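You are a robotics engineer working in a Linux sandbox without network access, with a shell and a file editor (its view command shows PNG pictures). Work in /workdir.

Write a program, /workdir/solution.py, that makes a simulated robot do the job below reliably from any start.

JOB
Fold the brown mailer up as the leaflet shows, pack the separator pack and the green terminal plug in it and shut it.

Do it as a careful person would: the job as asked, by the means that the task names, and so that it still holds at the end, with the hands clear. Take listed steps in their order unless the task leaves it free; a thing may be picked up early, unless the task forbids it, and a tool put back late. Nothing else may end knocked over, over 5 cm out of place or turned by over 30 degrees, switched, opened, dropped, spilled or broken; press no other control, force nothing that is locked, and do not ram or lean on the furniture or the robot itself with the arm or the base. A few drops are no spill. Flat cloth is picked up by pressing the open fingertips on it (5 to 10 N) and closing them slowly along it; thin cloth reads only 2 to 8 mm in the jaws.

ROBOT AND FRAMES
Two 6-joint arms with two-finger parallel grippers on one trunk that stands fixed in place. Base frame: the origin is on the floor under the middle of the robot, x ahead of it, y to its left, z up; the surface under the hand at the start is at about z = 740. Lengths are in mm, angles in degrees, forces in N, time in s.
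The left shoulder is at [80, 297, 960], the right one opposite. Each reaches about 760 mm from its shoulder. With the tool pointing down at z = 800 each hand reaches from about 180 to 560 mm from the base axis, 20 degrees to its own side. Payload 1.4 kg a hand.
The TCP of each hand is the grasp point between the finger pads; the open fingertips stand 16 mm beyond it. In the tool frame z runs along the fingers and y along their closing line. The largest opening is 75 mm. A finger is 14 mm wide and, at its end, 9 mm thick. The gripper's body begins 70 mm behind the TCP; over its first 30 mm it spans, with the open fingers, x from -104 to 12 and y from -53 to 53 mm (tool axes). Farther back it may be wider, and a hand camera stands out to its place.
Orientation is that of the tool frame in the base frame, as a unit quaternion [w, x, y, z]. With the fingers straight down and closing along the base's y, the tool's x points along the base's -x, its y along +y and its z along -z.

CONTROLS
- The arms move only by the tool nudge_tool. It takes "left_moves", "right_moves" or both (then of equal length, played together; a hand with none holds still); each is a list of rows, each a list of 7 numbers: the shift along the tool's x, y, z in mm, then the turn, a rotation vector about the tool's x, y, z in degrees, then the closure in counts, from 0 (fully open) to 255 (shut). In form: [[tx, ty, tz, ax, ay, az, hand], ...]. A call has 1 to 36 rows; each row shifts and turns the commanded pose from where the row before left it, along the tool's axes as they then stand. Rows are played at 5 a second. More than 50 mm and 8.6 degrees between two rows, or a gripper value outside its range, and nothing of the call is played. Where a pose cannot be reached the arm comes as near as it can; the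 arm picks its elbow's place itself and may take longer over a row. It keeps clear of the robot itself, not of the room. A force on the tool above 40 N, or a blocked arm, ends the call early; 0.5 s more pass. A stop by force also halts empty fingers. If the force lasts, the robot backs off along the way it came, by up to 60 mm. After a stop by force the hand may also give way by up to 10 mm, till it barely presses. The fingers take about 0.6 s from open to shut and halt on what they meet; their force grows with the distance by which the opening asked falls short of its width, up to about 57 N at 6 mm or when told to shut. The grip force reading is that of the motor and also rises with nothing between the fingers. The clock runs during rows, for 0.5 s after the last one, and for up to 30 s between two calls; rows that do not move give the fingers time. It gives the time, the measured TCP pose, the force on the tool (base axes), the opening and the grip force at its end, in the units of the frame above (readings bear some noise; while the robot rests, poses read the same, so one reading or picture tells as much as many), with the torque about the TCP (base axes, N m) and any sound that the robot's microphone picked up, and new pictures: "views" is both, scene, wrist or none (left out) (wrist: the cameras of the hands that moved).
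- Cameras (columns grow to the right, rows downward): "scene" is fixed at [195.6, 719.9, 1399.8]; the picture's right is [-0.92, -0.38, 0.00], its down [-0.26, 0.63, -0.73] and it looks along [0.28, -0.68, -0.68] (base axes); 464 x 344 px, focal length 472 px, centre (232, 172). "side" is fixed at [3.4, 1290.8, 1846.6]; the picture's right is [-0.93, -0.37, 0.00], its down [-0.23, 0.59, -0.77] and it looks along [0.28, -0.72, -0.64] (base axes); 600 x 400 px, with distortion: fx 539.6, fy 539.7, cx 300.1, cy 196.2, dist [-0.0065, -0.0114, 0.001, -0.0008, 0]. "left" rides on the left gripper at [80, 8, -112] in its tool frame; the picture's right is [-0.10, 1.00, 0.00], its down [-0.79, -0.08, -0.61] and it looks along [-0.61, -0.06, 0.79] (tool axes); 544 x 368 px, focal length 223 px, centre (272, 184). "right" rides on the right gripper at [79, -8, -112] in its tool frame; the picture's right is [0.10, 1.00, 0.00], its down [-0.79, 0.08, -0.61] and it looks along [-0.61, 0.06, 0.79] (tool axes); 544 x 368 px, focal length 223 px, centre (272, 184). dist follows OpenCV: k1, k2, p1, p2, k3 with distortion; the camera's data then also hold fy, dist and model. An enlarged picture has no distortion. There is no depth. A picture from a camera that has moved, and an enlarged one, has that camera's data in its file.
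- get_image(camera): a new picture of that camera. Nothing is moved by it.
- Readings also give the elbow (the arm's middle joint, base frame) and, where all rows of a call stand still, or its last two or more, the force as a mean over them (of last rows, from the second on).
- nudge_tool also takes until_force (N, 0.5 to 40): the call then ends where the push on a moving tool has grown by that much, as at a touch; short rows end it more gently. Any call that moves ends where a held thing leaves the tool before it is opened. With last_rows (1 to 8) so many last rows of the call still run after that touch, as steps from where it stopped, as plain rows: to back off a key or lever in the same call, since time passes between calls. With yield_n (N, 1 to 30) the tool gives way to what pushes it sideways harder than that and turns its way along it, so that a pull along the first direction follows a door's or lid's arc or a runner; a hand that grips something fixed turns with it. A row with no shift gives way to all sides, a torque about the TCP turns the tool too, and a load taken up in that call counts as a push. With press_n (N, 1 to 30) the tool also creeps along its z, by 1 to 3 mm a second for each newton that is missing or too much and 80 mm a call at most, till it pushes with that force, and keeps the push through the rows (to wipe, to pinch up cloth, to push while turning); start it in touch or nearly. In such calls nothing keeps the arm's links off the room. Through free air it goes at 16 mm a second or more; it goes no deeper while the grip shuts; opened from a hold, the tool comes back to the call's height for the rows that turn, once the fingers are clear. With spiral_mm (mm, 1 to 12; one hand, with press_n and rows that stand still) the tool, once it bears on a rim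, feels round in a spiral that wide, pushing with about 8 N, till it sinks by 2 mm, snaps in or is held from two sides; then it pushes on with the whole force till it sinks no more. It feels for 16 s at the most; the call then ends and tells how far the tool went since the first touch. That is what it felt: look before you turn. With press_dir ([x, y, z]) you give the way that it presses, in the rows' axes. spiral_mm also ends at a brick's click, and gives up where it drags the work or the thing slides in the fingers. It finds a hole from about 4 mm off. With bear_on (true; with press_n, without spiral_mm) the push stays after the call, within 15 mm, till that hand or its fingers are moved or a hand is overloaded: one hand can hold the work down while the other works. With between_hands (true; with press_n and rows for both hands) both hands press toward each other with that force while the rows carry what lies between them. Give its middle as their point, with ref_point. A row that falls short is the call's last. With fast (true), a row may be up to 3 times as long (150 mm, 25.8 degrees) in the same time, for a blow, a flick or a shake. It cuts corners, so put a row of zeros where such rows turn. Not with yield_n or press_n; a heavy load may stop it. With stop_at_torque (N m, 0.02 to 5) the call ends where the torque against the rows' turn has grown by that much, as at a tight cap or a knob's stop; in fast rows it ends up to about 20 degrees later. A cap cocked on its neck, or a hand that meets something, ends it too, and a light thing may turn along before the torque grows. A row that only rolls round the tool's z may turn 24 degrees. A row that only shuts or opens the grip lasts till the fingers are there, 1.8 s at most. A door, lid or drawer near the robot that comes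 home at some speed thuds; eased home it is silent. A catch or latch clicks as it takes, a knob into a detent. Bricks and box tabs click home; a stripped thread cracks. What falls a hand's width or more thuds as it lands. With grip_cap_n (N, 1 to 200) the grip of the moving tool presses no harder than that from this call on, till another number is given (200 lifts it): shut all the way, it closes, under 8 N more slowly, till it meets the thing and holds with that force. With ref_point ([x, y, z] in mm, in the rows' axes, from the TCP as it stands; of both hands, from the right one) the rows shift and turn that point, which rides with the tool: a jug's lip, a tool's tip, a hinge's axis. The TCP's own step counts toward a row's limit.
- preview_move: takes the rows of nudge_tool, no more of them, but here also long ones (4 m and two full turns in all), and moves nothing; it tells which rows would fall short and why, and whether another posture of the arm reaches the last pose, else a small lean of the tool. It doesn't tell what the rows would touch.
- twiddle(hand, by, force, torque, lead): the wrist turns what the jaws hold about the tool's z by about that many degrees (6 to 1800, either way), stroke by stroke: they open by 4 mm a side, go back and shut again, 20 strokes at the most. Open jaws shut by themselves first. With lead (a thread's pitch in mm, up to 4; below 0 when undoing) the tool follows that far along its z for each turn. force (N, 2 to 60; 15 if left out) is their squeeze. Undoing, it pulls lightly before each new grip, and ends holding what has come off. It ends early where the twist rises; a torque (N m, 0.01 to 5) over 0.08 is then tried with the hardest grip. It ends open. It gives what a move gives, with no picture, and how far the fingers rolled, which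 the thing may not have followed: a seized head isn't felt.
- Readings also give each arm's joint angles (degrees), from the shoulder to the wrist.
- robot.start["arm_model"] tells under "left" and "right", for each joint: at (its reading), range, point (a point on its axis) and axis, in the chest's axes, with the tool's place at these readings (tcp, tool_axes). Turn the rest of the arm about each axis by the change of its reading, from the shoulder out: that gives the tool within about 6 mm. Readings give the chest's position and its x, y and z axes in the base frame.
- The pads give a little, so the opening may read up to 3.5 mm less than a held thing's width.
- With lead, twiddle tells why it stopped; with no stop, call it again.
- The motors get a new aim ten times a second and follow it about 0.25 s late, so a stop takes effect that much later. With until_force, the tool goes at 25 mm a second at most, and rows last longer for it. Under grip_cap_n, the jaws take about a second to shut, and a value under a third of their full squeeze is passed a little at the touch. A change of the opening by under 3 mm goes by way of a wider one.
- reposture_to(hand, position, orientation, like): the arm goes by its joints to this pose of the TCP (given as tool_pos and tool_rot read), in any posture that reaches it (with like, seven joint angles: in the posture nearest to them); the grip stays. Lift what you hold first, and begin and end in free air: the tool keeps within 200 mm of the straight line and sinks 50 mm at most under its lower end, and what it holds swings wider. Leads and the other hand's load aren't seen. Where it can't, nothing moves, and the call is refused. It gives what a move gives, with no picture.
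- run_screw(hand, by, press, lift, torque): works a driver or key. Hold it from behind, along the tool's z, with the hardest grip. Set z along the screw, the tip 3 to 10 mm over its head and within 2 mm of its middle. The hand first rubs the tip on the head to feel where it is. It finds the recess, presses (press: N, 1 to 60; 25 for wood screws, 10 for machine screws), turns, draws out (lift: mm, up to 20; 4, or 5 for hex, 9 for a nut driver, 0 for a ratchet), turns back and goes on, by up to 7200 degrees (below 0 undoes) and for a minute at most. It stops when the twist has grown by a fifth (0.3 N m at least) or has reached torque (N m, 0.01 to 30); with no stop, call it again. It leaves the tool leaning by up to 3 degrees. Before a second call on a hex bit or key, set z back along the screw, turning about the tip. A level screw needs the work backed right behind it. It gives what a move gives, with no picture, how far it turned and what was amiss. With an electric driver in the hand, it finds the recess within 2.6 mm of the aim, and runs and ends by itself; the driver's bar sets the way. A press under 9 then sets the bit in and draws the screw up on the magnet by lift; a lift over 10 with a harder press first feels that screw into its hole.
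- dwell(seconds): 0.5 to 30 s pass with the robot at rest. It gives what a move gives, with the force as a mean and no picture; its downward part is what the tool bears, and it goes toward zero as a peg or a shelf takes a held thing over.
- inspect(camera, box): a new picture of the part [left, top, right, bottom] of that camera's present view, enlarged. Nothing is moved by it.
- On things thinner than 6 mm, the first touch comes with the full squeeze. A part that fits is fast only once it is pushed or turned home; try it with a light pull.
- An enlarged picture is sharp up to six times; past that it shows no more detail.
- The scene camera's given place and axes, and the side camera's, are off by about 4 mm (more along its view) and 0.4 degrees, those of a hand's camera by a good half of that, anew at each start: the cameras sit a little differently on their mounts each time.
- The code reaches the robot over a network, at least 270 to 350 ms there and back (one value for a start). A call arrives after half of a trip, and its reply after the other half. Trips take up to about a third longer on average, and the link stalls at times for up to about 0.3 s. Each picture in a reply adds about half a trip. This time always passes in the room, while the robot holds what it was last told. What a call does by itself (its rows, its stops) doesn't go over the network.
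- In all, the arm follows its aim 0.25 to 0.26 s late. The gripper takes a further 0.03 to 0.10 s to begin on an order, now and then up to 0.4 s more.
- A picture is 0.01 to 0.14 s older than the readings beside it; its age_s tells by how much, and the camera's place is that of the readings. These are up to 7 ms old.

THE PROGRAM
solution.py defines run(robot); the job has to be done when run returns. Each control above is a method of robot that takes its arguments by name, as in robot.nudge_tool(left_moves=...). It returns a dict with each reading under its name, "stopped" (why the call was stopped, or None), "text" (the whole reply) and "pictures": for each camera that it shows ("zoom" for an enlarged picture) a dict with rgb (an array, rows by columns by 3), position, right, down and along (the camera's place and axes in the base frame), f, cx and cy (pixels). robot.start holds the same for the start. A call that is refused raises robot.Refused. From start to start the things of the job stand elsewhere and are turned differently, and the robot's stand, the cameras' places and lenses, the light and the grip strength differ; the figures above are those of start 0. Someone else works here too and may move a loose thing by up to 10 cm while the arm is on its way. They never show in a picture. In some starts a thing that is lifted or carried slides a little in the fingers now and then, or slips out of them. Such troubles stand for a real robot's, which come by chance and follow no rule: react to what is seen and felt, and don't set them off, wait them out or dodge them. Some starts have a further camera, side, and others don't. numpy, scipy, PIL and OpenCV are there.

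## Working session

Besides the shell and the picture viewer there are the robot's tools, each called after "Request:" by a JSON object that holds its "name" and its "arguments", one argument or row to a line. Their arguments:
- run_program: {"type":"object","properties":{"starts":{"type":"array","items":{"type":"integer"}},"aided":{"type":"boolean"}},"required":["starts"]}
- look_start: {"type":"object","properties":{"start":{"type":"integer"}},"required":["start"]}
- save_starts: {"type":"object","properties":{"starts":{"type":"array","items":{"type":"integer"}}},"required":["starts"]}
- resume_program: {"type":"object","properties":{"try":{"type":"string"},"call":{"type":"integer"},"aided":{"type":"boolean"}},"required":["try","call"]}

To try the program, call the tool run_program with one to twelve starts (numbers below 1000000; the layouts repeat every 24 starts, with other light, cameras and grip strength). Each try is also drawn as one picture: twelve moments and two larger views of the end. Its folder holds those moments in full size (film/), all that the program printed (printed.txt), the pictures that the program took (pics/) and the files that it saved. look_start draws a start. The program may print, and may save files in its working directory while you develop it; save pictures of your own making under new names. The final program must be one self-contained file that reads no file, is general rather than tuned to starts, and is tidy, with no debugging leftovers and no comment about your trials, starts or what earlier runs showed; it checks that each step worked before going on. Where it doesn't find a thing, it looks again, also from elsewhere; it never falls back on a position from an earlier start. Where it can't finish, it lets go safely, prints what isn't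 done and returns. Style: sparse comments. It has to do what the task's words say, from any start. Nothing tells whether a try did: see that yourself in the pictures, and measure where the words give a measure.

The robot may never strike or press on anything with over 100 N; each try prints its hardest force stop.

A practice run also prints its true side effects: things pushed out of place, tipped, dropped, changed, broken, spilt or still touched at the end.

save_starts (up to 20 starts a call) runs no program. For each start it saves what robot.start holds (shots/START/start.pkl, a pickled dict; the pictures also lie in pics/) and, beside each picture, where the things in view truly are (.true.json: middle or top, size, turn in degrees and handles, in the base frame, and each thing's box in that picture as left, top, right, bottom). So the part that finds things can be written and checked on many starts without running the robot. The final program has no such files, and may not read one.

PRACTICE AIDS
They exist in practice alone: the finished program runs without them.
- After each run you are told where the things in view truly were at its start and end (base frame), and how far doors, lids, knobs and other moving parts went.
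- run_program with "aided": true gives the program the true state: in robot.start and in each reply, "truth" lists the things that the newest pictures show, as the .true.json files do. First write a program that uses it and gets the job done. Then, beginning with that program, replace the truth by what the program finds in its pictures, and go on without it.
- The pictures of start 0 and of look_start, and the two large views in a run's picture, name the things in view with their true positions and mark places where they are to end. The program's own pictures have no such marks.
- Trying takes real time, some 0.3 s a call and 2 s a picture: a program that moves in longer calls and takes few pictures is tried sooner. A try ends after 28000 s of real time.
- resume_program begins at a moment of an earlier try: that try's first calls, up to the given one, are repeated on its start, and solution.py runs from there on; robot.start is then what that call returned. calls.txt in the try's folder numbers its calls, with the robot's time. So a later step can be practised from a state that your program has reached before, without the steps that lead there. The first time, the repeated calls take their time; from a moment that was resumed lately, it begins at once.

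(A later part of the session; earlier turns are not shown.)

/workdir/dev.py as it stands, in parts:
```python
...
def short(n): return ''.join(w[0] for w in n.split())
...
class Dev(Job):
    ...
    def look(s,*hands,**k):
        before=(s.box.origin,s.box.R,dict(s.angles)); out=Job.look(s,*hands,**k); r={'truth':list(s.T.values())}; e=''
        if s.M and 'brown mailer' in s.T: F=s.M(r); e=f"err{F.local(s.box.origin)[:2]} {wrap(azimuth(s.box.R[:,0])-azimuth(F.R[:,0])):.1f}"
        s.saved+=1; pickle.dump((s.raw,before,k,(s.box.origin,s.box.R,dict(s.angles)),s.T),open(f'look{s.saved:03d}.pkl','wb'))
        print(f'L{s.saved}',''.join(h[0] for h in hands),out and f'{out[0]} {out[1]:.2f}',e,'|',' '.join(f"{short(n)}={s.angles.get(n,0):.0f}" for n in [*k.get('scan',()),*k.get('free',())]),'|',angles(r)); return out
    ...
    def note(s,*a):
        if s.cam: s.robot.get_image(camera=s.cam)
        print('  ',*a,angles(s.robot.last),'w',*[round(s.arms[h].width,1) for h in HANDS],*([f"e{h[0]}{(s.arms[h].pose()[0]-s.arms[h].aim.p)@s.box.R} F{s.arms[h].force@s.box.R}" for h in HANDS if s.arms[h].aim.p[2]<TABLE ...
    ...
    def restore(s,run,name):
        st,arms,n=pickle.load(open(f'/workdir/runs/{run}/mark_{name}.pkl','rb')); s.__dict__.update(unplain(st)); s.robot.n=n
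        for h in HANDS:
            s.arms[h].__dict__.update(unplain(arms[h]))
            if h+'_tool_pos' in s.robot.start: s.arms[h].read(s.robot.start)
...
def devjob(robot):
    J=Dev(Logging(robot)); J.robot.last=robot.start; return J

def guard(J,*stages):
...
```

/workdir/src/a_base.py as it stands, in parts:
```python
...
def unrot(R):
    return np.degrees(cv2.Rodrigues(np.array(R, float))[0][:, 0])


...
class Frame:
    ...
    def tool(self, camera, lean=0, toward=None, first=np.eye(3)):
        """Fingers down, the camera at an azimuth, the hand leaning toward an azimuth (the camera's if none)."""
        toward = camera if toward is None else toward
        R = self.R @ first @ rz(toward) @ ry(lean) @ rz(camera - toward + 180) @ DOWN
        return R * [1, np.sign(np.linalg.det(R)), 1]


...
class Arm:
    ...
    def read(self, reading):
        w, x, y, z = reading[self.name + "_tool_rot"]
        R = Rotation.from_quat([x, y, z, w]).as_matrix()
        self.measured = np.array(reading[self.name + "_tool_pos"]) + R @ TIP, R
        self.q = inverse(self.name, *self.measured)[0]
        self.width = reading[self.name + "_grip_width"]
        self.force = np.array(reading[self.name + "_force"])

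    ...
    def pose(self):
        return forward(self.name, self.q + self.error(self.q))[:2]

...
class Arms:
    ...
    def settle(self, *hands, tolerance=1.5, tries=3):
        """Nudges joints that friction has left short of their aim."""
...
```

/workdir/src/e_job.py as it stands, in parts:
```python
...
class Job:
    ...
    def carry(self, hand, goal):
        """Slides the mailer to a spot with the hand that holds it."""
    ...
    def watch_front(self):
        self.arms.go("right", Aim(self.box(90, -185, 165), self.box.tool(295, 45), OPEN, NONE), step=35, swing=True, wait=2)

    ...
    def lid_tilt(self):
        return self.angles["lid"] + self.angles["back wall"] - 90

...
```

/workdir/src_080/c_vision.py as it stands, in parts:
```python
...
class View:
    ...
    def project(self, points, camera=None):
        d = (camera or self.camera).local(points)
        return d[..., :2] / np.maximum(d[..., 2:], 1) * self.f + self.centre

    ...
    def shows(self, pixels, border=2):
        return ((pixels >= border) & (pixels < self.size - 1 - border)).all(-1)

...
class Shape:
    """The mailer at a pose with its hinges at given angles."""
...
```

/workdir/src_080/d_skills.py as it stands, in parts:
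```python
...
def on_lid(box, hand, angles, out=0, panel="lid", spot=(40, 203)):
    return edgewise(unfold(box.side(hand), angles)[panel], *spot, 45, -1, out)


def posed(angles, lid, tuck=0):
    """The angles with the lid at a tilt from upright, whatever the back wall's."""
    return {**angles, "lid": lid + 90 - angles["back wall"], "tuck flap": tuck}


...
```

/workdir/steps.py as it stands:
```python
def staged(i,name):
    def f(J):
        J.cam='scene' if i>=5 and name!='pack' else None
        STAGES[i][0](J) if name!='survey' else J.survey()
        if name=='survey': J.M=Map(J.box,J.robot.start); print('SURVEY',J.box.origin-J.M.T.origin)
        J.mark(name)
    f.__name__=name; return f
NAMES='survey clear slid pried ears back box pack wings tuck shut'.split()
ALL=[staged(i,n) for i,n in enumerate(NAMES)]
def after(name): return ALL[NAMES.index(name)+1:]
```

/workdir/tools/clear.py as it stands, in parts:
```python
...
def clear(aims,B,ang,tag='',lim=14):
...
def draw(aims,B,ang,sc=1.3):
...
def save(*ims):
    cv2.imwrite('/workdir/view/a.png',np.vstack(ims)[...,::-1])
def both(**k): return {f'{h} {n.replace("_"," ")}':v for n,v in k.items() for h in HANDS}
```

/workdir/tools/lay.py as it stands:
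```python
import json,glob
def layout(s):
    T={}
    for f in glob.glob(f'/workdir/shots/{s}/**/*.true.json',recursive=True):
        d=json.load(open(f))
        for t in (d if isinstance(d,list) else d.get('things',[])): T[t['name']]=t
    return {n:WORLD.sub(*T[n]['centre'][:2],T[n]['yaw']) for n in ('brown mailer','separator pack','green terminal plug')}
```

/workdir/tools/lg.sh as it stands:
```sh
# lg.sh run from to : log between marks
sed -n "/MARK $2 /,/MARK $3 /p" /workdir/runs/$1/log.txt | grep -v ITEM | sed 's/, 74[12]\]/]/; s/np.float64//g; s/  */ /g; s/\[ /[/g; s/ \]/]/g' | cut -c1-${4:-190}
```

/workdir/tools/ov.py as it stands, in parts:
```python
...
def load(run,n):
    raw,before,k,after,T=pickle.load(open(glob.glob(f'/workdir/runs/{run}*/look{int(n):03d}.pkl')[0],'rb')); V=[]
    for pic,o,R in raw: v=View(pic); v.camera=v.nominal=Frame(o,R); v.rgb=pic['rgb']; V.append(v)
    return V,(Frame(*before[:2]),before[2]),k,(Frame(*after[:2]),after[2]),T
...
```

```bash
cd /workdir; cat tools/quick.py
```

```text
import os; os.chdir('/workdir')
src=open('tools/dry.py').read(); exec(src)
import time
# quick kinematic pass without clearance clouds
class Quick(Dry):
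    def nudge_tool(s,**k):
        for h in HANDS:
            for r in k.get(h+'_moves',[]):
                assert np.linalg.norm(r[:3])<=50 and np.linalg.norm(r[3:6])<=8.6 and len(k[h+'_moves'])<=36
                p,R,_=s.state[h]; s.state[h]=[p+R@r[:3],R@rot(r[3:6]),r[6]]
        return s.reply()
class Q(DryJob):
    def find_flat(s,*h): return 200,.9
    def look(s,*h,scan={},free=()):
        if 'tuck flap' in scan or 'lid' in scan: return 200,.9
        return DryJob.look(s,*h,scan=scan,free=free)
    def views(s,*h): return []
exec(open('tools/lay.py').read())
for st in (2,7,16):
    J=Q(Quick(22)); L=layout(st); J.box=L['brown mailer']; J.places={i:WORLD.sub(390,y) for i,y in zip(ITEMS,(390,-390))}
    J.note=lambda *a: print(*a[:4]) if a and (a[0] in ('l','r') or isinstance(a[0],Exception)) else None
    t=time.time(); J.lay_out(); print(st,time.time()-t)
J.note=lambda *a:None
J.lift_flaps(); J.crease_back_ears(); J.raise_walls(); J.lock_sides()
J.robot.min_width=30; J.angles.update({"lid":0,"tuck flap":0})
find_item=lambda v,item,floor=0,most=0: J.box.sub(item.spot,0,90) if floor else J.places[item]
J.pack(); J.robot.min_width=0; J.fold_wings(); J.bend_tuck(); J.look_at_lid(); J.tuck_in(True); J.tuck_in(False); print('ok')
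```

```bash
cd /workdir; cat tools/dry.py; cat tools/clear.py; cat hand.py
```

```text
exec(open('/workdir/tools/clear.py').read())
class Dry:
    """kinematic stand-in: follows commands exactly; reports bar / hand-hand / table closeness"""
    class Refused(Exception): pass
    def __init__(s,start=22,verbose=True):
        s.start=pickle.load(open(f'/workdir/shots/{start}/start.pkl','rb')); s.state={}; s.t=0; s.verbose=verbose; s.hook=None; s.n=0; s.min_width=0; s.table=False
        for h in HANDS: a=Arm(h,s.start); s.state[h]=[a.measured[0]-a.measured[1]@TIP,a.measured[1],0]
    def reply(s):
        r={'stopped':None,'text':'heard: click','pictures':{},'time_s':s.t}
        for h,(p,R,g) in s.state.items():
            r[h+'_tool_pos']=p; r[h+'_tool_rot']=np.roll(Rotation.from_matrix(R).as_quat(),1); r[h+'_grip_width']=max(75*(1-g/255),s.min_width); r[h+'_force']=[0,0,0]; r[h+'_joint angles']=[0]*7
        return r
    def preview_move(s,**k): s.t+=.35; return {'text':''}
    def reposture_to(s,**k): return s.reply()
    def dwell(s,seconds): s.t+=seconds; return s.reply()
    def nudge_tool(s,**k):
        n=max(len(k.get(h+'_moves',[])) for h in HANDS); s.t+=n*.2+.85; bad={}; s.n+=1
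        for i in range(n):
            for h in HANDS:
                if h+'_moves' in k:
                    r=k[h+'_moves'][i]; p,R,_=s.state[h]; s.state[h]=[p+R@r[:3],R@rot(r[3:6]),r[6]]
            if i%3==0 or i==n-1:
                aims={h:Aim(p+R@TIP,R,g) for h,(p,R,g) in s.state.items()}; C={h:cloud(h,a) for h,a in aims.items()}
                for h,(X,L) in C.items():
                    low=X[:,2]<872
                    if low.any() and X[low,0].min()<180: bad[h[0]+'BAR']=min(bad.get(h[0]+'BAR',999),X[low,0].min())
                    nt=~np.char.startswith(L,'f0')
                    if X[nt,2].min()<748 and s.table: bad[h[0]+'table']=min(bad.get(h[0]+'table',999),X[nt,2].min()-740)
                    m=inverse(h,aims[h].p,aims[h].R)[1]
                    if m<8: bad[h[0]+'margin']=min(bad.get(h[0]+'margin',99),m)
                    if s.hook: s.hook(h,X,L,bad)
                if np.linalg.norm(aims['left'].p-aims['right'].p)<330:
                    g=HM.gap((C['left'][0][::3],C['left'][1][::3]),(C['right'][0][::3],C['right'][1][::3]))
                    if g[0]<30: key=f'gap {g[1]}-{g[2]}'; bad[key]=min(bad.get(key,99),g[0])
        if bad and s.verbose:
            import traceback; st=[f'{f.name}:{f.lineno}' for f in traceback.extract_stack()[:-1] if f.name not in('play','move','go','g','<module>')]
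            print('DRY',st[-2:],{k:round(v) for k,v in bad.items()})
        return s.reply()
exec(open('/workdir/steps.py').read())
class DryJob(Job):
    def look(s,*h,scan={},free=()):
        if 'tuck flap' in scan: return 200,.9
        for n,(lo,hi) in scan.items(): s.angles[n]=s.angles.get(n,-5)+10 if hi<50 else 52 if hi<70 else 42 if 'inner' in n else 80 if n=='front wall' else 92
        return 200,.9
    def find_flat(s,*h): return 200,.9
    def mark(s,n): print('MARK',n,round(s.robot.t))
def dryjob(B):
    D=Dry(22); J=DryJob(D); J.box=B; return J

def touches(J,lim=3,skip=()):
    def hook(h,X,L,bad):
        import traceback
        if any(f.name in skip for f in traceback.extract_stack()): return
        Fs=unfold(J.box,J.angles); near=np.linalg.norm(X-J.box.origin,axis=1)<330; X,L=X[near][::2],L[near][::2]
        for n,p in PANELS.items():
            if Fs[n].R[2,2]<.97 and len(X):
                d=panel_dist(X,Fs[n],p.outline); i=np.argmin(d)
                if d[i]<lim: bad[f'{h[0]}:{L[i][:4]}-{short(n)}']=d[i]
    J.robot.hook=hook

def dryrun(B,angles,*stages,setup=None):
    global JOINT_STIFFNESS
    import io,contextlib
    K=JOINT_STIFFNESS.copy()
    for ff in (1,0):
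        JOINT_STIFFNESS=K*(1 if ff else 1e6); J=dryjob(B); J.angles=dict(angles); J.robot.verbose=False; J.aside(*HANDS)
        if setup: setup(J)
        J.robot.verbose=True; out=io.StringIO()
        if not ff: touches(J,skip=('tip_back','raise_front','bend_tuck','shut'))
        with contextlib.redirect_stdout(out):
            try:
                for f in stages: f(J)
            except Trouble as e:
                import traceback; print('TROUBLE',e,[f'{f.name}:{f.lineno}' for f in traceback.extract_tb(e.__traceback__)[1:] if f.name not in('play','move','go','g')])
        last=None
        for l in out.getvalue().splitlines():
            if l.startswith('DRY'):
                d=eval(l[l.index('{'):]); d={k:v for k,v in d.items() if ('BAR' in k or 'margin' in k)==bool(ff) and not ':f0' in k and (not k.startswith('gap') or v<22)}
                if d and d!=last: print(l[:l.index('{')],d)
                last=d
            elif not ff or 'TROUBLE' in l: print(l)
    JOINT_STIFFNESS=K
import sys; sys.path.insert(0,'/workdir')
import hand as HM
exec(open('/workdir/dev.py').read())
from scipy.spatial import cKDTree
def panel_dist(X,F,outline):
    L=F.local(X); P=np.array(outline,float); a=P; b=np.roll(P,-1,0); d=b-a
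    t=np.clip(((L[:,None,:2]-a)*d).sum(2)/(d*d).sum(1),0,1); e=np.linalg.norm(L[:,None,:2]-a-t[...,None]*d,axis=2).min(1)
    y=L[:,1:2]; ins=(((a[:,1]>y)!=(b[:,1]>y))&(L[:,:1]<a[:,0]+(y-a[:,1])*d[:,0]/np.where(d[:,1]==0,1e-9,d[:,1]))).sum(1)%2==1
    return np.hypot(np.where(ins,0,e),L[:,2])
def cloud(h,aim):
    w=round(75*(1-(aim.grip if aim.grip is not None else 255)/255)/3)*3
    return HM.cloud(h,aim.p-aim.R@TIP,aim.R,w)
def clear(aims,B,ang,tag='',lim=14):
    Fs=unfold(B,ang); C={h:cloud(h,a) for h,a in aims.items()}; out=[]
    for h,a in aims.items():
        q,m=inverse(h,a.p,a.R); X,L=C[h]; s=f'{h[0]} m{m:.0f} q{q.round().astype(int).tolist()}'
        low=X[:,2]<872
        if low.any() and X[low,0].min()<190: s+=f' BAR{X[low,0].min():.0f}'
        nt=~np.char.startswith(L,'f0'); i=np.argmin(X[nt,2])
        if X[nt,2][i]<752: s+=f' table:{X[nt,2][i]-740:.0f}{L[nt][i]}'
        for n,p in PANELS.items():
            d=panel_dist(X,Fs[n],p.outline); i=np.argmin(d)
            if d[i]<lim: s+=f' {short(n)}:{d[i]:.0f}{L[i]}'
        out.append(s)
    if len(C)==2: g=HM.gap(C['left'],C['right']); out.append(f'gap {g[0]:.0f} {g[1]} {g[2]}')
    print(tag,' | '.join(out))
def draw(aims,B,ang,sc=1.3):
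    Fs=unfold(B,ang); ims=[]
    for ax in ((0,1),(0,2),(1,2)):
        im=np.full((440,520,3),255,np.uint8); c=np.array([260,260 if ax[1]==1 else 420])
        f=lambda X:(B.local(np.array(X))[:,ax]*[sc,-sc]+c).round().astype(np.int32)
        for h,a in aims.items():
            for p in f(cloud(h,a)[0]): cv2.circle(im,tuple(map(int,p)),0,(90,90,200) if h=='left' else (90,170,90))
        for n,p in PANELS.items(): cv2.polylines(im,[f([Fs[n](x,y,0) for x,y in p.outline])],True,(160,80,0),1,cv2.LINE_AA)
        ims.append(im)
    return np.hstack(ims)
def save(*ims):
    cv2.imwrite('/workdir/view/a.png',np.vstack(ims)[...,::-1])
def both(**k): return {f'{h} {n.replace("_"," ")}':v for n,v in k.items() for h in HANDS}
from lib import *
from scipy.spatial import cKDTree, ConvexHull
def boxv(x,y,z): return np.array([(a,b,c) for a in x for b in y for c in z],float)
def cylv(c,ax,r,l0,l1,n=12):
    ax=unit(ax); u=unit(np.cross(ax,[.3,.5,.8])); v=np.cross(ax,u)
    return np.array([c+ax*l+r*(u*np.cos(a)+v*np.sin(a)) for l in (l0,l1) for a in np.arange(n)*2*np.pi/n])
def finger_parts():
    tip=np.array([(6,0,16),(-5,0,16),(6,4,16),(-5,4,16),(8,0,-10),(-27,0,-10),(8,9,-10),(-27,8,-10)],float)
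    mid=np.array([(8,0,-10),(-27,0,-10),(8,9,-10),(-27,8,-10),(10,0,-45),(-58,0,-45),(10,26,-45),(-58,14,-45)],float)
    top=np.array([(10,0,-45),(-58,0,-45),(10,26,-45),(-58,14,-45),(11,0,-68),(-92,0,-60),(-92,0,-68),(11,32,-58),(11,32,-68),(-92,18,-60),(-92,18,-68)],float)
    return [tip,mid,top]
def hand_parts(h,w):
    P={}
    for s in (1,-1):
        for i,f in enumerate(finger_parts()): P[f'f{i}{"+-"[s<0]}']=(f+[0,w/2,0])*[1,s,1]
    P['body']=boxv((-104,12),(-53,53),(-100,-70)); P['motor']=cylv(np.array([-44.,0,0]),[0,0,1],29,-195,-100)
    P['lug']=boxv((-102,-72),(-16,16),(-125,-100))
    cy=8 if h=='left' else -8
    P['cam']=boxv((-13,13),(-13,13),(-24,0))@Ry(-37.6).T+[80,cy,-112]; P['stick']=boxv((-5,80),(cy-4,cy+4),(-128,-120))
    return P
def surf(V,step=5):
    out=[]
    for t in V[ConvexHull(V).simplices]:
        n=int(max(np.linalg.norm(t-np.roll(t,1,0),axis=1))/step)+1
        i,j=np.mgrid[:n+1,:n+1]; m=i+j<=n; a,b=i[m]/n,j[m]/n
        out.append(t[0]+a[:,None]*(t[1]-t[0])+b[:,None]*(t[2]-t[0]))
    out=np.vstack(out); return out[np.unique(np.round(out/(step*.6)),axis=0,return_index=True)[1]]
_c={}
def cloud(h,p,R,w=0,arm=True):
    if (h,w) not in _c:
        P=hand_parts(h,w); S={k:surf(v) for k,v in P.items()}; _c[h,w]=np.vstack(list(S.values())),np.concatenate([[k]*len(v) for k,v in S.items()])
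    X,L=_c[h,w]; X=X@R.T+p
    if arm:
        q=ik(h,p,R)[0]; _,_,ps,ax=fk(h,q,True); a5=ax[4]*SIGN[h][4]
        for n,V in (('j5',cylv(ps[4],a5,30,28,75)),('j4',cylv(ps[3],ax[3],32,-35,35)),('l4',cylv(ps[4]+a5*50,ps[3]-ps[4],28,0,85)),('fore',cylv(ps[3],ps[2]+unit(np.cross(ps[3]-ps[2],ax[3]))*60-ps[3],28,0,250))):
            S=surf(V,9); X=np.vstack([X,S]); L=np.r_[L,[n]*len(S)]
    return X,L
def gap(A,B):
    d,i=cKDTree(A[0]).query(B[0]); j=np.argmin(d); return d[j],A[1][i[j]],B[1][j]
```

```bash
cd /workdir; cat > /tmp/c1.py <<'E'
exec(open('/workdir/tools/clear.py').read())
B=TUCK_SPOT
ang={**both(outer_wall=90,wall_top=90,inner_wall=90,front_ear=90,back_ear=90,lid_wing=96),'front wall':87,'back wall':86,'lid':0}
def L(lid,t,u=30): return on_lid(B,'left',posed(ang,lid,t),0,'tuck flap',(u,242))._replace(grip=255)
for v,z,lean in ((-20,42,45),(-20,44,57),(-15,44,60),(-10,44,63)):
    R=Aim(B(83.3,v,z),B.tool(270,lean),255)
    for t in (0,60,99):
        clear({'left':L(-4,t),'right':R},B,posed(ang,-4,t),f'{v} {z} {lean} t{t}',lim=25)
R=Aim(B(83.3,-20,44),B.tool(270,57),255)
save(draw({'left':L(-4,99),'right':R},B,posed(ang,-4,99)))
E
python3 /tmp/c1.py | cut -c1-330
```

```text
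-20 42 45 t0 l m65 q[34, 26, 90, 19, 84, 0] l:20f0- tf:0f0+ | r m60 q[11, 38, 107, -2, 62, -32] fw:4f1+ rfe:0f0+ rbe:24f0+ row:0f0- rwt:0f1+ riw:0f0+ | gap 92 f0- body
-20 42 45 t60 l m38 q[55, 36, 97, -5, 140, -34] l:20f0- tf:0f1+ | r m60 q[11, 38, 107, -2, 62, -32] fw:4f1+ rfe:0f0+ rbe:24f0+ row:0f0- rwt:0f1+ riw:0f0+ | gap 59 body j4
-20 42 45 t99 l m9 q[59, 61, 100, -79, 155, -101] l:19f0- tf:0f1+ llw:0f1- | r m60 q[11, 38, 107, -2, 62, -32] fw:4f1+ tf:22f2+ rfe:0f0+ rbe:24f0+ row:0f0- rwt:0f1+ riw:0f0+ | gap 48 body body
-20 44 57 t0 l m65 q[34, 26, 90, 19, 84, 0] l:20f0- tf:0f0+ | r m52 q[8, 38, 118, -23, 54, -28] fw:1f1+ rfe:0f0+ rbe:25f0+ row:0f0- rwt:0f1+ riw:0f0+ | gap 114 f0- body
-20 44 57 t60 l m38 q[55, 36, 97, -5, 140, -34] l:20f0- tf:0f1+ | r m52 q[8, 38, 118, -23, 54, -28] fw:1f1+ rfe:0f0+ rbe:25f0+ row:0f0- rwt:0f1+ riw:0f0+ | gap 61 f2- body
-20 44 57 t99 l m9 q[59, 61, 100, -79, 155, -101] l:19f0- tf:0f1+ llw:0f1- | r m52 q[8, 38, 118, -23, 54, -28] fw:1f1+ rfe:0f0+ rbe:25f0+ row:0f0- rwt:0f1+ riw:0f0+ | gap 48 body body
-15 44 60 t0 l m65 q[34, 26, 90, 19, 84, 0] l:20f0- tf:0f0+ | r m50 q[7, 39, 119, -29, 52, -26] fw:1f1+ rfe:0f0+ rbe:20f0+ row:0f0- rwt:0f1+ riw:0f0+ | gap 116 f0- body
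-15 44 60 t60 l m38 q[55, 36, 97, -5, 140, -34] l:20f0- tf:0f1+ | r m50 q[7, 39, 119, -29, 52, -26] fw:1f1+ rfe:0f0+ rbe:20f0+ row:0f0- rwt:0f1+ riw:0f0+ | gap 60 body body
-15 44 60 t99 l m9 q[59, 61, 100, -79, 155, -101] l:19f0- tf:0f1+ llw:0f1- | r m50 q[7, 39, 119, -29, 52, -26] fw:1f1+ rfe:0f0+ rbe:20f0+ row:0f0- rwt:0f1+ riw:0f0+ | gap 48 body body
-10 44 63 t0 l m65 q[34, 26, 90, 19, 84, 0] l:20f0- tf:0f0+ | r m49 q[7, 41, 120, -35, 51, -24] fw:0f1+ rfe:0f0+ rbe:15f0+ row:0f0- rwt:0f1+ riw:0f0+ | gap 118 f0- body
-10 44 63 t60 l m38 q[55, 36, 97, -5, 140, -34] l:20f0- tf:0f1+ | r m49 q[7, 41, 120, -35, 51, -24] fw:0f1+ rfe:0f0+ rbe:15f0+ row:0f0- rwt:0f1+ riw:0f0+ | gap 60 body body
-10 44 63 t99 l m9 q[59, 61, 100, -79, 155, -101] l:19f0- tf:0f1+ llw:0f1- | r m49 q[7, 41, 120, -35, 51, -24] fw:0f1+ rfe:0f0+ rbe:15f0+ row:0f0- rwt:0f1+ riw:0f0+ | gap 48 body body
```

View /workdir/view/a.png

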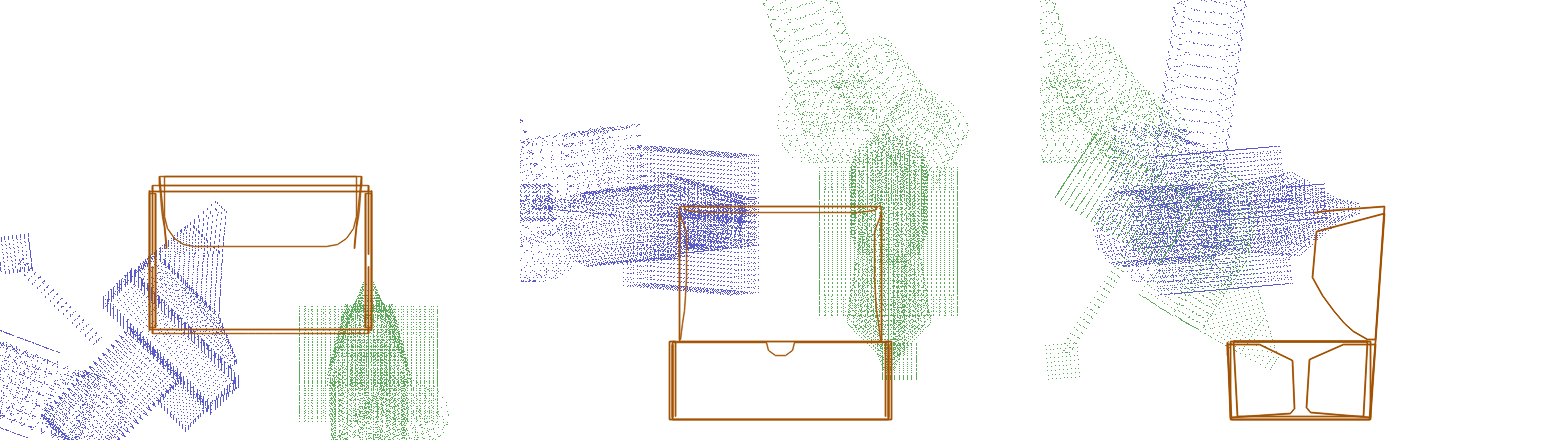

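```bash
cd /workdir; cat > solution.py <<'E'
exec(open('/workdir/dev.py').read())
def probe(self):
    arms = self.arms; self.cam='scene'
    self.note('start')
    self.carry("left", TUCK_SPOT); self.note('carried')
    arms.go("left", Aim(grip=gap(24)), wait=2)
    self.watch_front()
    self.look("right", free=["back wall", "lid", "tuck flap"])
    def on(lid, tuck, press=0, out=0):
        return on_lid(self.box, "left", posed(self.angles, lid, tuck), out, "tuck flap", (30, 242))._replace(force=-press * UP)
    lid = self.lid_tilt()
    arms.go("left", on(lid, 0), wait=1)
    arms.settle("left"); self.note('at')
    arms.go("left", Aim(grip=SHUT), wait=3); self.note('shut')
    for a in (0,6,12,18,24,30,42,54,72,96):
        arms.go("left", on(lid, a, 6)); self.note(a, unrot(arms['left'].pose()[1]@arms['left'].aim.R.T)@self.box.R)
def run(robot):
    J=devjob(robot); J.restore('082_start41','wings'); guard(J,probe)
E
```

```text
(no output)
```

Request:
{"name": "resume_program", "arguments": {
  "try": "082_start41",
  "call": 622,
  "aided": true
}}

```text
start 41: the program ran to its end; ended at 970 s after 51 calls; force stops 0; side effects: none; picture: runs/083_start41/film.png
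truly, at the start (base frame, mm): brown mailer middle [427.0, 86.0, 741.0], turned -104.0 degrees; separator pack middle [342.0, 308.0, 749.0], turned -118.0 degrees; brown mailer inside top [431.0, 85.0, 742.0], turned -104.0 degrees; green terminal plug middle [618.0, -188.0, 749.0], turned -70.0 degrees; brown mailer left front ear middle [374.0, 209.0, 741.0], turned to -0.0 degrees (shut 90.0, open 0.0); brown mailer front wall middle [346.0, 106.0, 741.0], turned to 0.0 degrees (shut 90.0, open 0.0); brown mailer left outer wall middle [455.0, 198.0, 741.0], turned to -0.0 degrees (shut 90.0, open 0.0); brown mailer left wall top middle [463.0, 229.0, 741.0], turned to 0.0 degrees (shut 90.0, open 0.0); brown mailer left inner wall middle [471.0, 260.0, 741.0], turned to 0.0 degrees (shut 90.0, open 0.0); brown mailer left back ear middle [532.0, 169.0, 741.0], turned to 0.0 degrees (shut 90.0, open 0.0); brown mailer right front ear middle [321.0, 2.0, 741.0], turned to -0.0 degrees (shut 90.0, open 0.0); brown mailer back wall middle [508.0, 65.0, 741.0], turned to -0.0 degrees (shut 90.0, open 0.0); brown mailer right outer wall middle [398.0, -27.0, 741.0], turned to -0.0 degrees (shut 90.0, open 0.0); brown mailer right wall top middle [390.0, -58.0, 741.0], turned to 0.0 degrees (shut 90.0, open 0.0); brown mailer right back ear middle [480.0, -38.0, 741.0], turned to 0.0 degrees (shut 90.0, open 0.0); brown mailer left lid wing middle [613.0, 142.0, 741.0], turned to 0.0 degrees (shut 90.0, open 0.0)
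truly, at the end (base frame, mm): brown mailer middle [308.0, -6.0, 741.0], turned -88.0 degrees; separator pack middle [400.0, 24.0, 751.0], turned -180.0 degrees; brown mailer inside top [312.0, -5.0, 742.0], turned -88.0 degrees; green terminal plug middle [394.0, -28.0, 751.0], turned 2.0 degrees; brown mailer lid middle [474.0, 0.0, 741.0], turned to -0.0 degrees (shut 90.0, open 0.0); brown mailer right lid wing middle [478.0, -100.0, 741.0], turned to 0.2 degrees (shut 90.0, open 0.0); brown mailer tuck flap middle [553.0, 2.0, 741.0], turned to 0.0 degrees (shut 90.0, open 0.0); brown mailer back wall middle [391.0, -3.0, 741.0], turned to 0.0 degrees (shut 90.0, open 0.0); brown mailer right back ear middle [393.0, -110.0, 742.0], turned to 3.5 degrees (shut 90.0, open 0.0); brown mailer left lid wing middle [472.0, 100.0, 741.0], turned to 0.0 degrees (shut 90.0, open 0.0); brown mailer left back ear middle [386.0, 104.0, 743.0], turned to 5.2 degrees (shut 90.0, open 0.0); brown mailer right outer wall middle [312.0, -122.0, 741.0], turned to 0.0 degrees (shut 90.0, open 0.0); brown mailer right inner wall middle [314.0, -184.0, 751.0], turned to 19.9 degrees (shut 90.0, open 0.0); brown mailer right wall top middle [313.0, -154.0, 741.0], turned to -0.4 degrees (shut 90.0, open 0.0); brown mailer left outer wall middle [304.0, 110.0, 741.0], turned to 0.0 degrees (shut 90.0, open 0.0); brown mailer left wall top middle [303.0, 143.0, 741.0], turned to 0.9 degrees (shut 90.0, open 0.0)
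truly, parts that move: brown mailer left front ear turns from 90 (shut) to 0 (open) degrees: -0 at the start, -0 to -0 on the way, 0 at the end; brown mailer front wall turns from 90 (shut) to 0 (open) degrees: 0 at the start, 0 to 0 on the way, -0 at the end; brown mailer left outer wall turns from 90 (shut) to 0 (open) degrees: -0 at the start, -0.1 to -0 on the way, 0 at the end; brown mailer left wall top turns from 90 (shut) to 0 (open) degrees: 0 at the start, 0 to 9.9 on the way, 0.9 at the end; brown mailer left inner wall turns from 90 (shut) to 0 (open) degrees: 0 at the start, -0.3 to 39.3 on the way, 14.6 at the end; brown mailer left back ear turns from 90 (shut) to 0 (open) degrees: 0 at the start, 0 to 5.9 on the way, 5.2 at the end; brown mailer right front ear turns from 90 (shut) to 0 (open) degrees: -0 at the start, -0 to -0 on the way, 0 at the end; brown mailer back wall turns from 90 (shut) to 0 (open) degrees: -0 at the start, -0.1 to 0.1 on the way, 0 at the end
END
```

```bash
cd /workdir; cat > /tmp/g1.py <<'E'
import sys; sys.argv=sys.argv[:1]
exec(open('/workdir/tools/ov.py').read())
import re,collections
ys,xs=np.mgrid[5:600:10,5:600:10]
OWN,PTS=[],[]
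for i,m in enumerate(MASKS):
    k=cv2.erode(m.astype(np.uint8),np.ones((7,7)))[ys,xs]>0
    OWN+=[i]*k.sum(); PTS+=list(np.c_[xs[k]-300,ys[k]-300,0*xs[k]])
OWN,PTS=np.array(OWN),np.array(PTS,float); print(len(OWN))
def agree(V,box,ang):
    sh=Shape(box,ang); P=sh.origins[OWN]+np.einsum('nij,nj->ni',sh.axes[OWN],PTS); c=b=0
    for v in V:
        px=v.project(P); ok=v.shows(px); i=px[ok].round().astype(int); c+=v.card[i[:,1],i[:,0]].sum(); b+=v.bare[i[:,1],i[:,0]].sum()
    return c,b
R=collections.defaultdict(list)
for d in sorted(glob.glob('runs/08[02]_start*')):
    run=d[5:]; log=open(d+'/log.txt').read()
    for m in re.finditer(r'^L(\d+) (\w+) (\d+) ([\d.]+) ',log,re.M):
        V,b,k,a,T=load(run,m[1]); c,bb=agree(V,*a)
        key=(m[2],','.join(short(n) for n in k.get('scan',())),','.join(short(n) for n in k.get('free',())))
        row=(int(m[3]),float(m[4]),c,bb/(c+bb+1),run,m[1])
        if run=='082_start41' and int(m[1])>33: print('BAD',key,row)
        else: R[key].append(row)
for k,v in R.items():
    a=np.array([x[:4] for x in v]); w=max(v,key=lambda x:x[3])
    print(k,len(v),'count',int(a[:,0].min()),int(np.median(a[:,0])),'share',a[:,1].min(),'card',int(a[:,2].min()),'bare %.2f %.2f'%(np.median(a[:,3]),a[:,3].max()),w[4:])
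E
time python3 /tmp/g1.py
```

```text
904
BAD ('lr', 'l,tf', 'bw') (53, 0.75, np.int64(283), np.float64(0.8401800787844682), '082_start41', '34')
BAD ('lr', '', 'bw,l') (66, 0.73, np.int64(419), np.float64(0.7613636363636364), '082_start41', '35')
BAD ('lr', 'l,tf', 'bw') (10, 0.53, np.int64(38), np.float64(0.9762773722627737), '082_start41', '36')
BAD ('lr', '', 'bw,l') (1, 1.0, np.int64(30), np.float64(0.9813140446051839), '082_start41', '37')
('l', 'liw', '') 94 count 163 185 share 0.95 card 522 bare 0.00 0.04 ('082_start32', '1')
('l', 'lbe', '') 103 count 153 168 share 0.91 card 434 bare 0.00 0.01 ('082_start32', '17')
('r', 'riw', '') 93 count 140 179 share 0.94 card 493 bare 0.00 0.02 ('080_start24', '10')
('r', 'rbe', '') 86 count 148 164 share 0.95 card 420 bare 0.00 0.00 ('082_start46', '14')
('r', '', 'rbe,bw') 24 count 251 262 share 0.97 card 537 bare 0.00 0.00 ('082_start32', '18')
('r', '', 'bw,fw') 24 count 302 339 share 0.78 card 648 bare 0.00 0.01 ('080_start37', '19')
('r', 'bw', 'fw') 24 count 252 290 share 0.81 card 681 bare 0.00 0.00 ('082_start41', '16')
('r', 'rfe', 'fw') 25 count 271 323 share 0.82 card 630 bare 0.00 0.01 ('080_start37', '21')
('l', 'bw', 'fw') 23 count 160 230 share 0.6 card 589 bare 0.00 0.01 ('080_start45', '19')
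('l', '', 'lbe,bw') 23 count 198 232 share 0.76 card 571 bare 0.00 0.00 ('080_start24', '23')
('r', '', 'bw,l,rbe,fw,rfe') 23 count 385 423 share 0.79 card 630 bare 0.01 0.03 ('080_start37', '24')
('l', '', 'bw,l,lbe,fw') 23 count 327 359 share 0.81 card 635 bare 0.00 0.00 ('082_start32', '25')
('l', 'lfe', 'fw') 23 count 356 387 share 0.83 card 621 bare 0.00 0.01 ('082_start32', '26')
('l', '', 'bw,l') 66 count 84 307 share 0.74 card 464 bare 0.00 0.02 ('080_start45', '27')
('lr', '', 'bw,l') 44 count 346 574 share 0.73 card 1598 bare 0.01 0.04 ('082_start44', '48')
('r', '', 'bw,l') 44 count 91 252 share 0.75 card 444 bare 0.01 0.03 ('082_start41', '28')
('lr', '', 'bw,l,tf') 65 count 357 588 share 0.64 card 1333 bare 0.03 0.12 ('082_start34', '32')
('l', 'llw', 'l') 22 count 225 327 share 0.54 card 768 bare 0.01 0.02 ('082_start28', '34')
('r', 'rlw', 'l') 22 count 347 401 share 0.74 card 795 bare 0.01 0.02 ('080_start38', '34')
('r', '', 'bw,l,tf') 22 count 255 285 share 0.66 card 848 bare 0.00 0.02 ('082_start41', '33')
('lr', 'l,tf', 'bw') 59 count 357 500 share 0.65 card 1531 bare 0.02 0.07 ('082_start34', '47')
('r', 'l,tf', '') 105 count 70 236 share 0.58 card 726 bare 0.00 0.06 ('080_start45', '41')
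('r', 'l', '') 21 count 84 116 share 0.65 card 800 bare 0.00 0.03 ('082_start27', '43')
real	0m24.327s
user	0m21.314s
sys	0m1.208s
```

```bash
cd /workdir; for d in runs/080_start* runs/082_start*; do r=$(basename $d); echo -n "$r: "; tools/lg.sh $r tuck shut 220 | grep -E "^L[0-9]+ lr" | sed -E 's/^L[0-9]+ lr //; s/err\[[^]]*\] [-0-9.]+ //; s/\(\[[^)]*\)//; s/ (fw|llw|rlw|lwt|rwt|liw|riw|lfe|rfe|lbe|rbe|row|low)=[-0-9]+//g; s/\| //g' | tail -n +3 | tr '\n' ';' | cut -c1-300; echo; done
```

```text
080_start24: 477 0.93 l=98 tf=76 bw=85  l=98 tf=81;

080_start25: 467 0.92 l=98 tf=75 bw=85  l=98 tf=82;

080_start26: 454 0.89 l=98 tf=75 bw=84  l=99 tf=80;

080_start31: 468 0.83 l=94 tf=76 bw=84  l=97 tf=82;433 0.82 l=96 tf=74 bw=86  l=97 tf=82;

080_start33: 506 0.85 l=95 tf=66 bw=83  l=98 tf=80;482 0.95 l=98 tf=77 bw=85  l=98 tf=80;

080_start35: 
080_start37: 
080_start38: 469 0.94 l=98 tf=77 bw=85  l=99 tf=80;

080_start40: 467 0.92 l=99 tf=73 bw=84  l=99 tf=80;

080_start43: 435 0.85 l=100 tf=74 bw=83  l=99 tf=80;

080_start45: 357 0.82 l=89 tf=82 bw=92  l=97 tf=82;

080_start47: 485 0.82 l=93 tf=67 bw=83  l=98 tf=81;485 0.83 l=94 tf=67 bw=83  l=98 tf=81;491 0.83 l=93 tf=64 bw=84  l=98 tf=81;480 0.81 l=94 tf=64 bw=84  l=98 tf=81;455 0.89 l=98 tf=76 bw=85  l=98 tf=81;

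082_start27: 485 0.82 l=92 tf=95 bw=86  l=91 tf=88;493 0.82 bw=86 l=92  l=91 tf=88;500 0.85 l=89 tf=74 bw=90  l=92 tf=88;383 0.89 bw=89 l=92  l=92 tf=88;

082_start28: 544 0.83 l=90 tf=96 bw=82  l=89 tf=88;396 0.81 bw=86 l=96  l=89 tf=88;420 0.92 l=91 tf=74 bw=90  l=94 tf=86;397 0.92 bw=90 l=91  l=94 tf=86;

082_start29: 510 0.80 l=89 tf=73 bw=85  l=88 tf=90;349 0.75 bw=89 l=93  l=88 tf=90;409 0.80 l=92 tf=77 bw=89  l=93 tf=87;366 0.87 bw=90 l=91  l=93 tf=87;

082_start30: 544 0.80 l=90 tf=60 bw=84  l=89 tf=88;366 0.75 bw=87 l=95  l=89 tf=88;395 0.90 l=93 tf=75 bw=88  l=91 tf=88;385 0.93 bw=88 l=93  l=91 tf=88;

082_start32: 515 0.81 l=90 tf=72 bw=85  l=89 tf=89;481 0.76 bw=85 l=91  l=89 tf=89;412 0.77 l=91 tf=73 bw=89  l=91 tf=88;375 0.92 bw=89 l=92  l=91 tf=88;

082_start34: 494 0.80 l=92 tf=71 bw=85  l=91 tf=87;474 0.76 bw=85 l=92  l=91 tf=87;451 0.86 l=89 tf=71 bw=91  l=93 tf=87;389 0.89 bw=90 l=91  l=93 tf=87;

082_start36: 580 0.82 l=87 tf=76 bw=83  l=86 tf=89;346 0.73 bw=87 l=95  l=86 tf=89;400 0.91 l=93 tf=74 bw=88  l=91 tf=89;379 0.89 bw=88 l=93  l=91 tf=89;

082_start39: 450 0.75 l=94 tf=66 bw=84  l=93 tf=85;491 0.80 bw=84 l=94  l=93 tf=85;482 0.90 l=90 tf=73 bw=89  l=93 tf=87;402 0.94 bw=90 l=91  l=93 tf=87;

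082_start41: 10 0.53 l=101 tf=81 bw=87  bw=85 l=44;1 1.00 bw=86 l=94  bw=85 l=44;

082_start42: 518 0.80 l=90 tf=71 bw=85  l=90 tf=88;364 0.77 bw=88 l=94  l=90 tf=88;461 0.83 l=90 tf=69 bw=89  l=94 tf=85;414 0.93 bw=90 l=91  l=94 tf=85;

082_start44: 488 0.80 l=94 tf=65 bw=83  l=93 tf=85;489 0.80 bw=83 l=94  l=93 tf=85;405 0.85 l=90 tf=72 bw=91  l=93 tf=86;408 0.79 bw=89 l=91  l=93 tf=86;

082_start46: 530 0.81 l=89 tf=94 bw=84  l=89 tf=88;369 0.78 bw=87 l=95  l=89 tf=88;439 0.82 l=88 tf=68 bw=90  l=92 tf=88;371 0.87 bw=90 l=92  l=92 tf=88;
```

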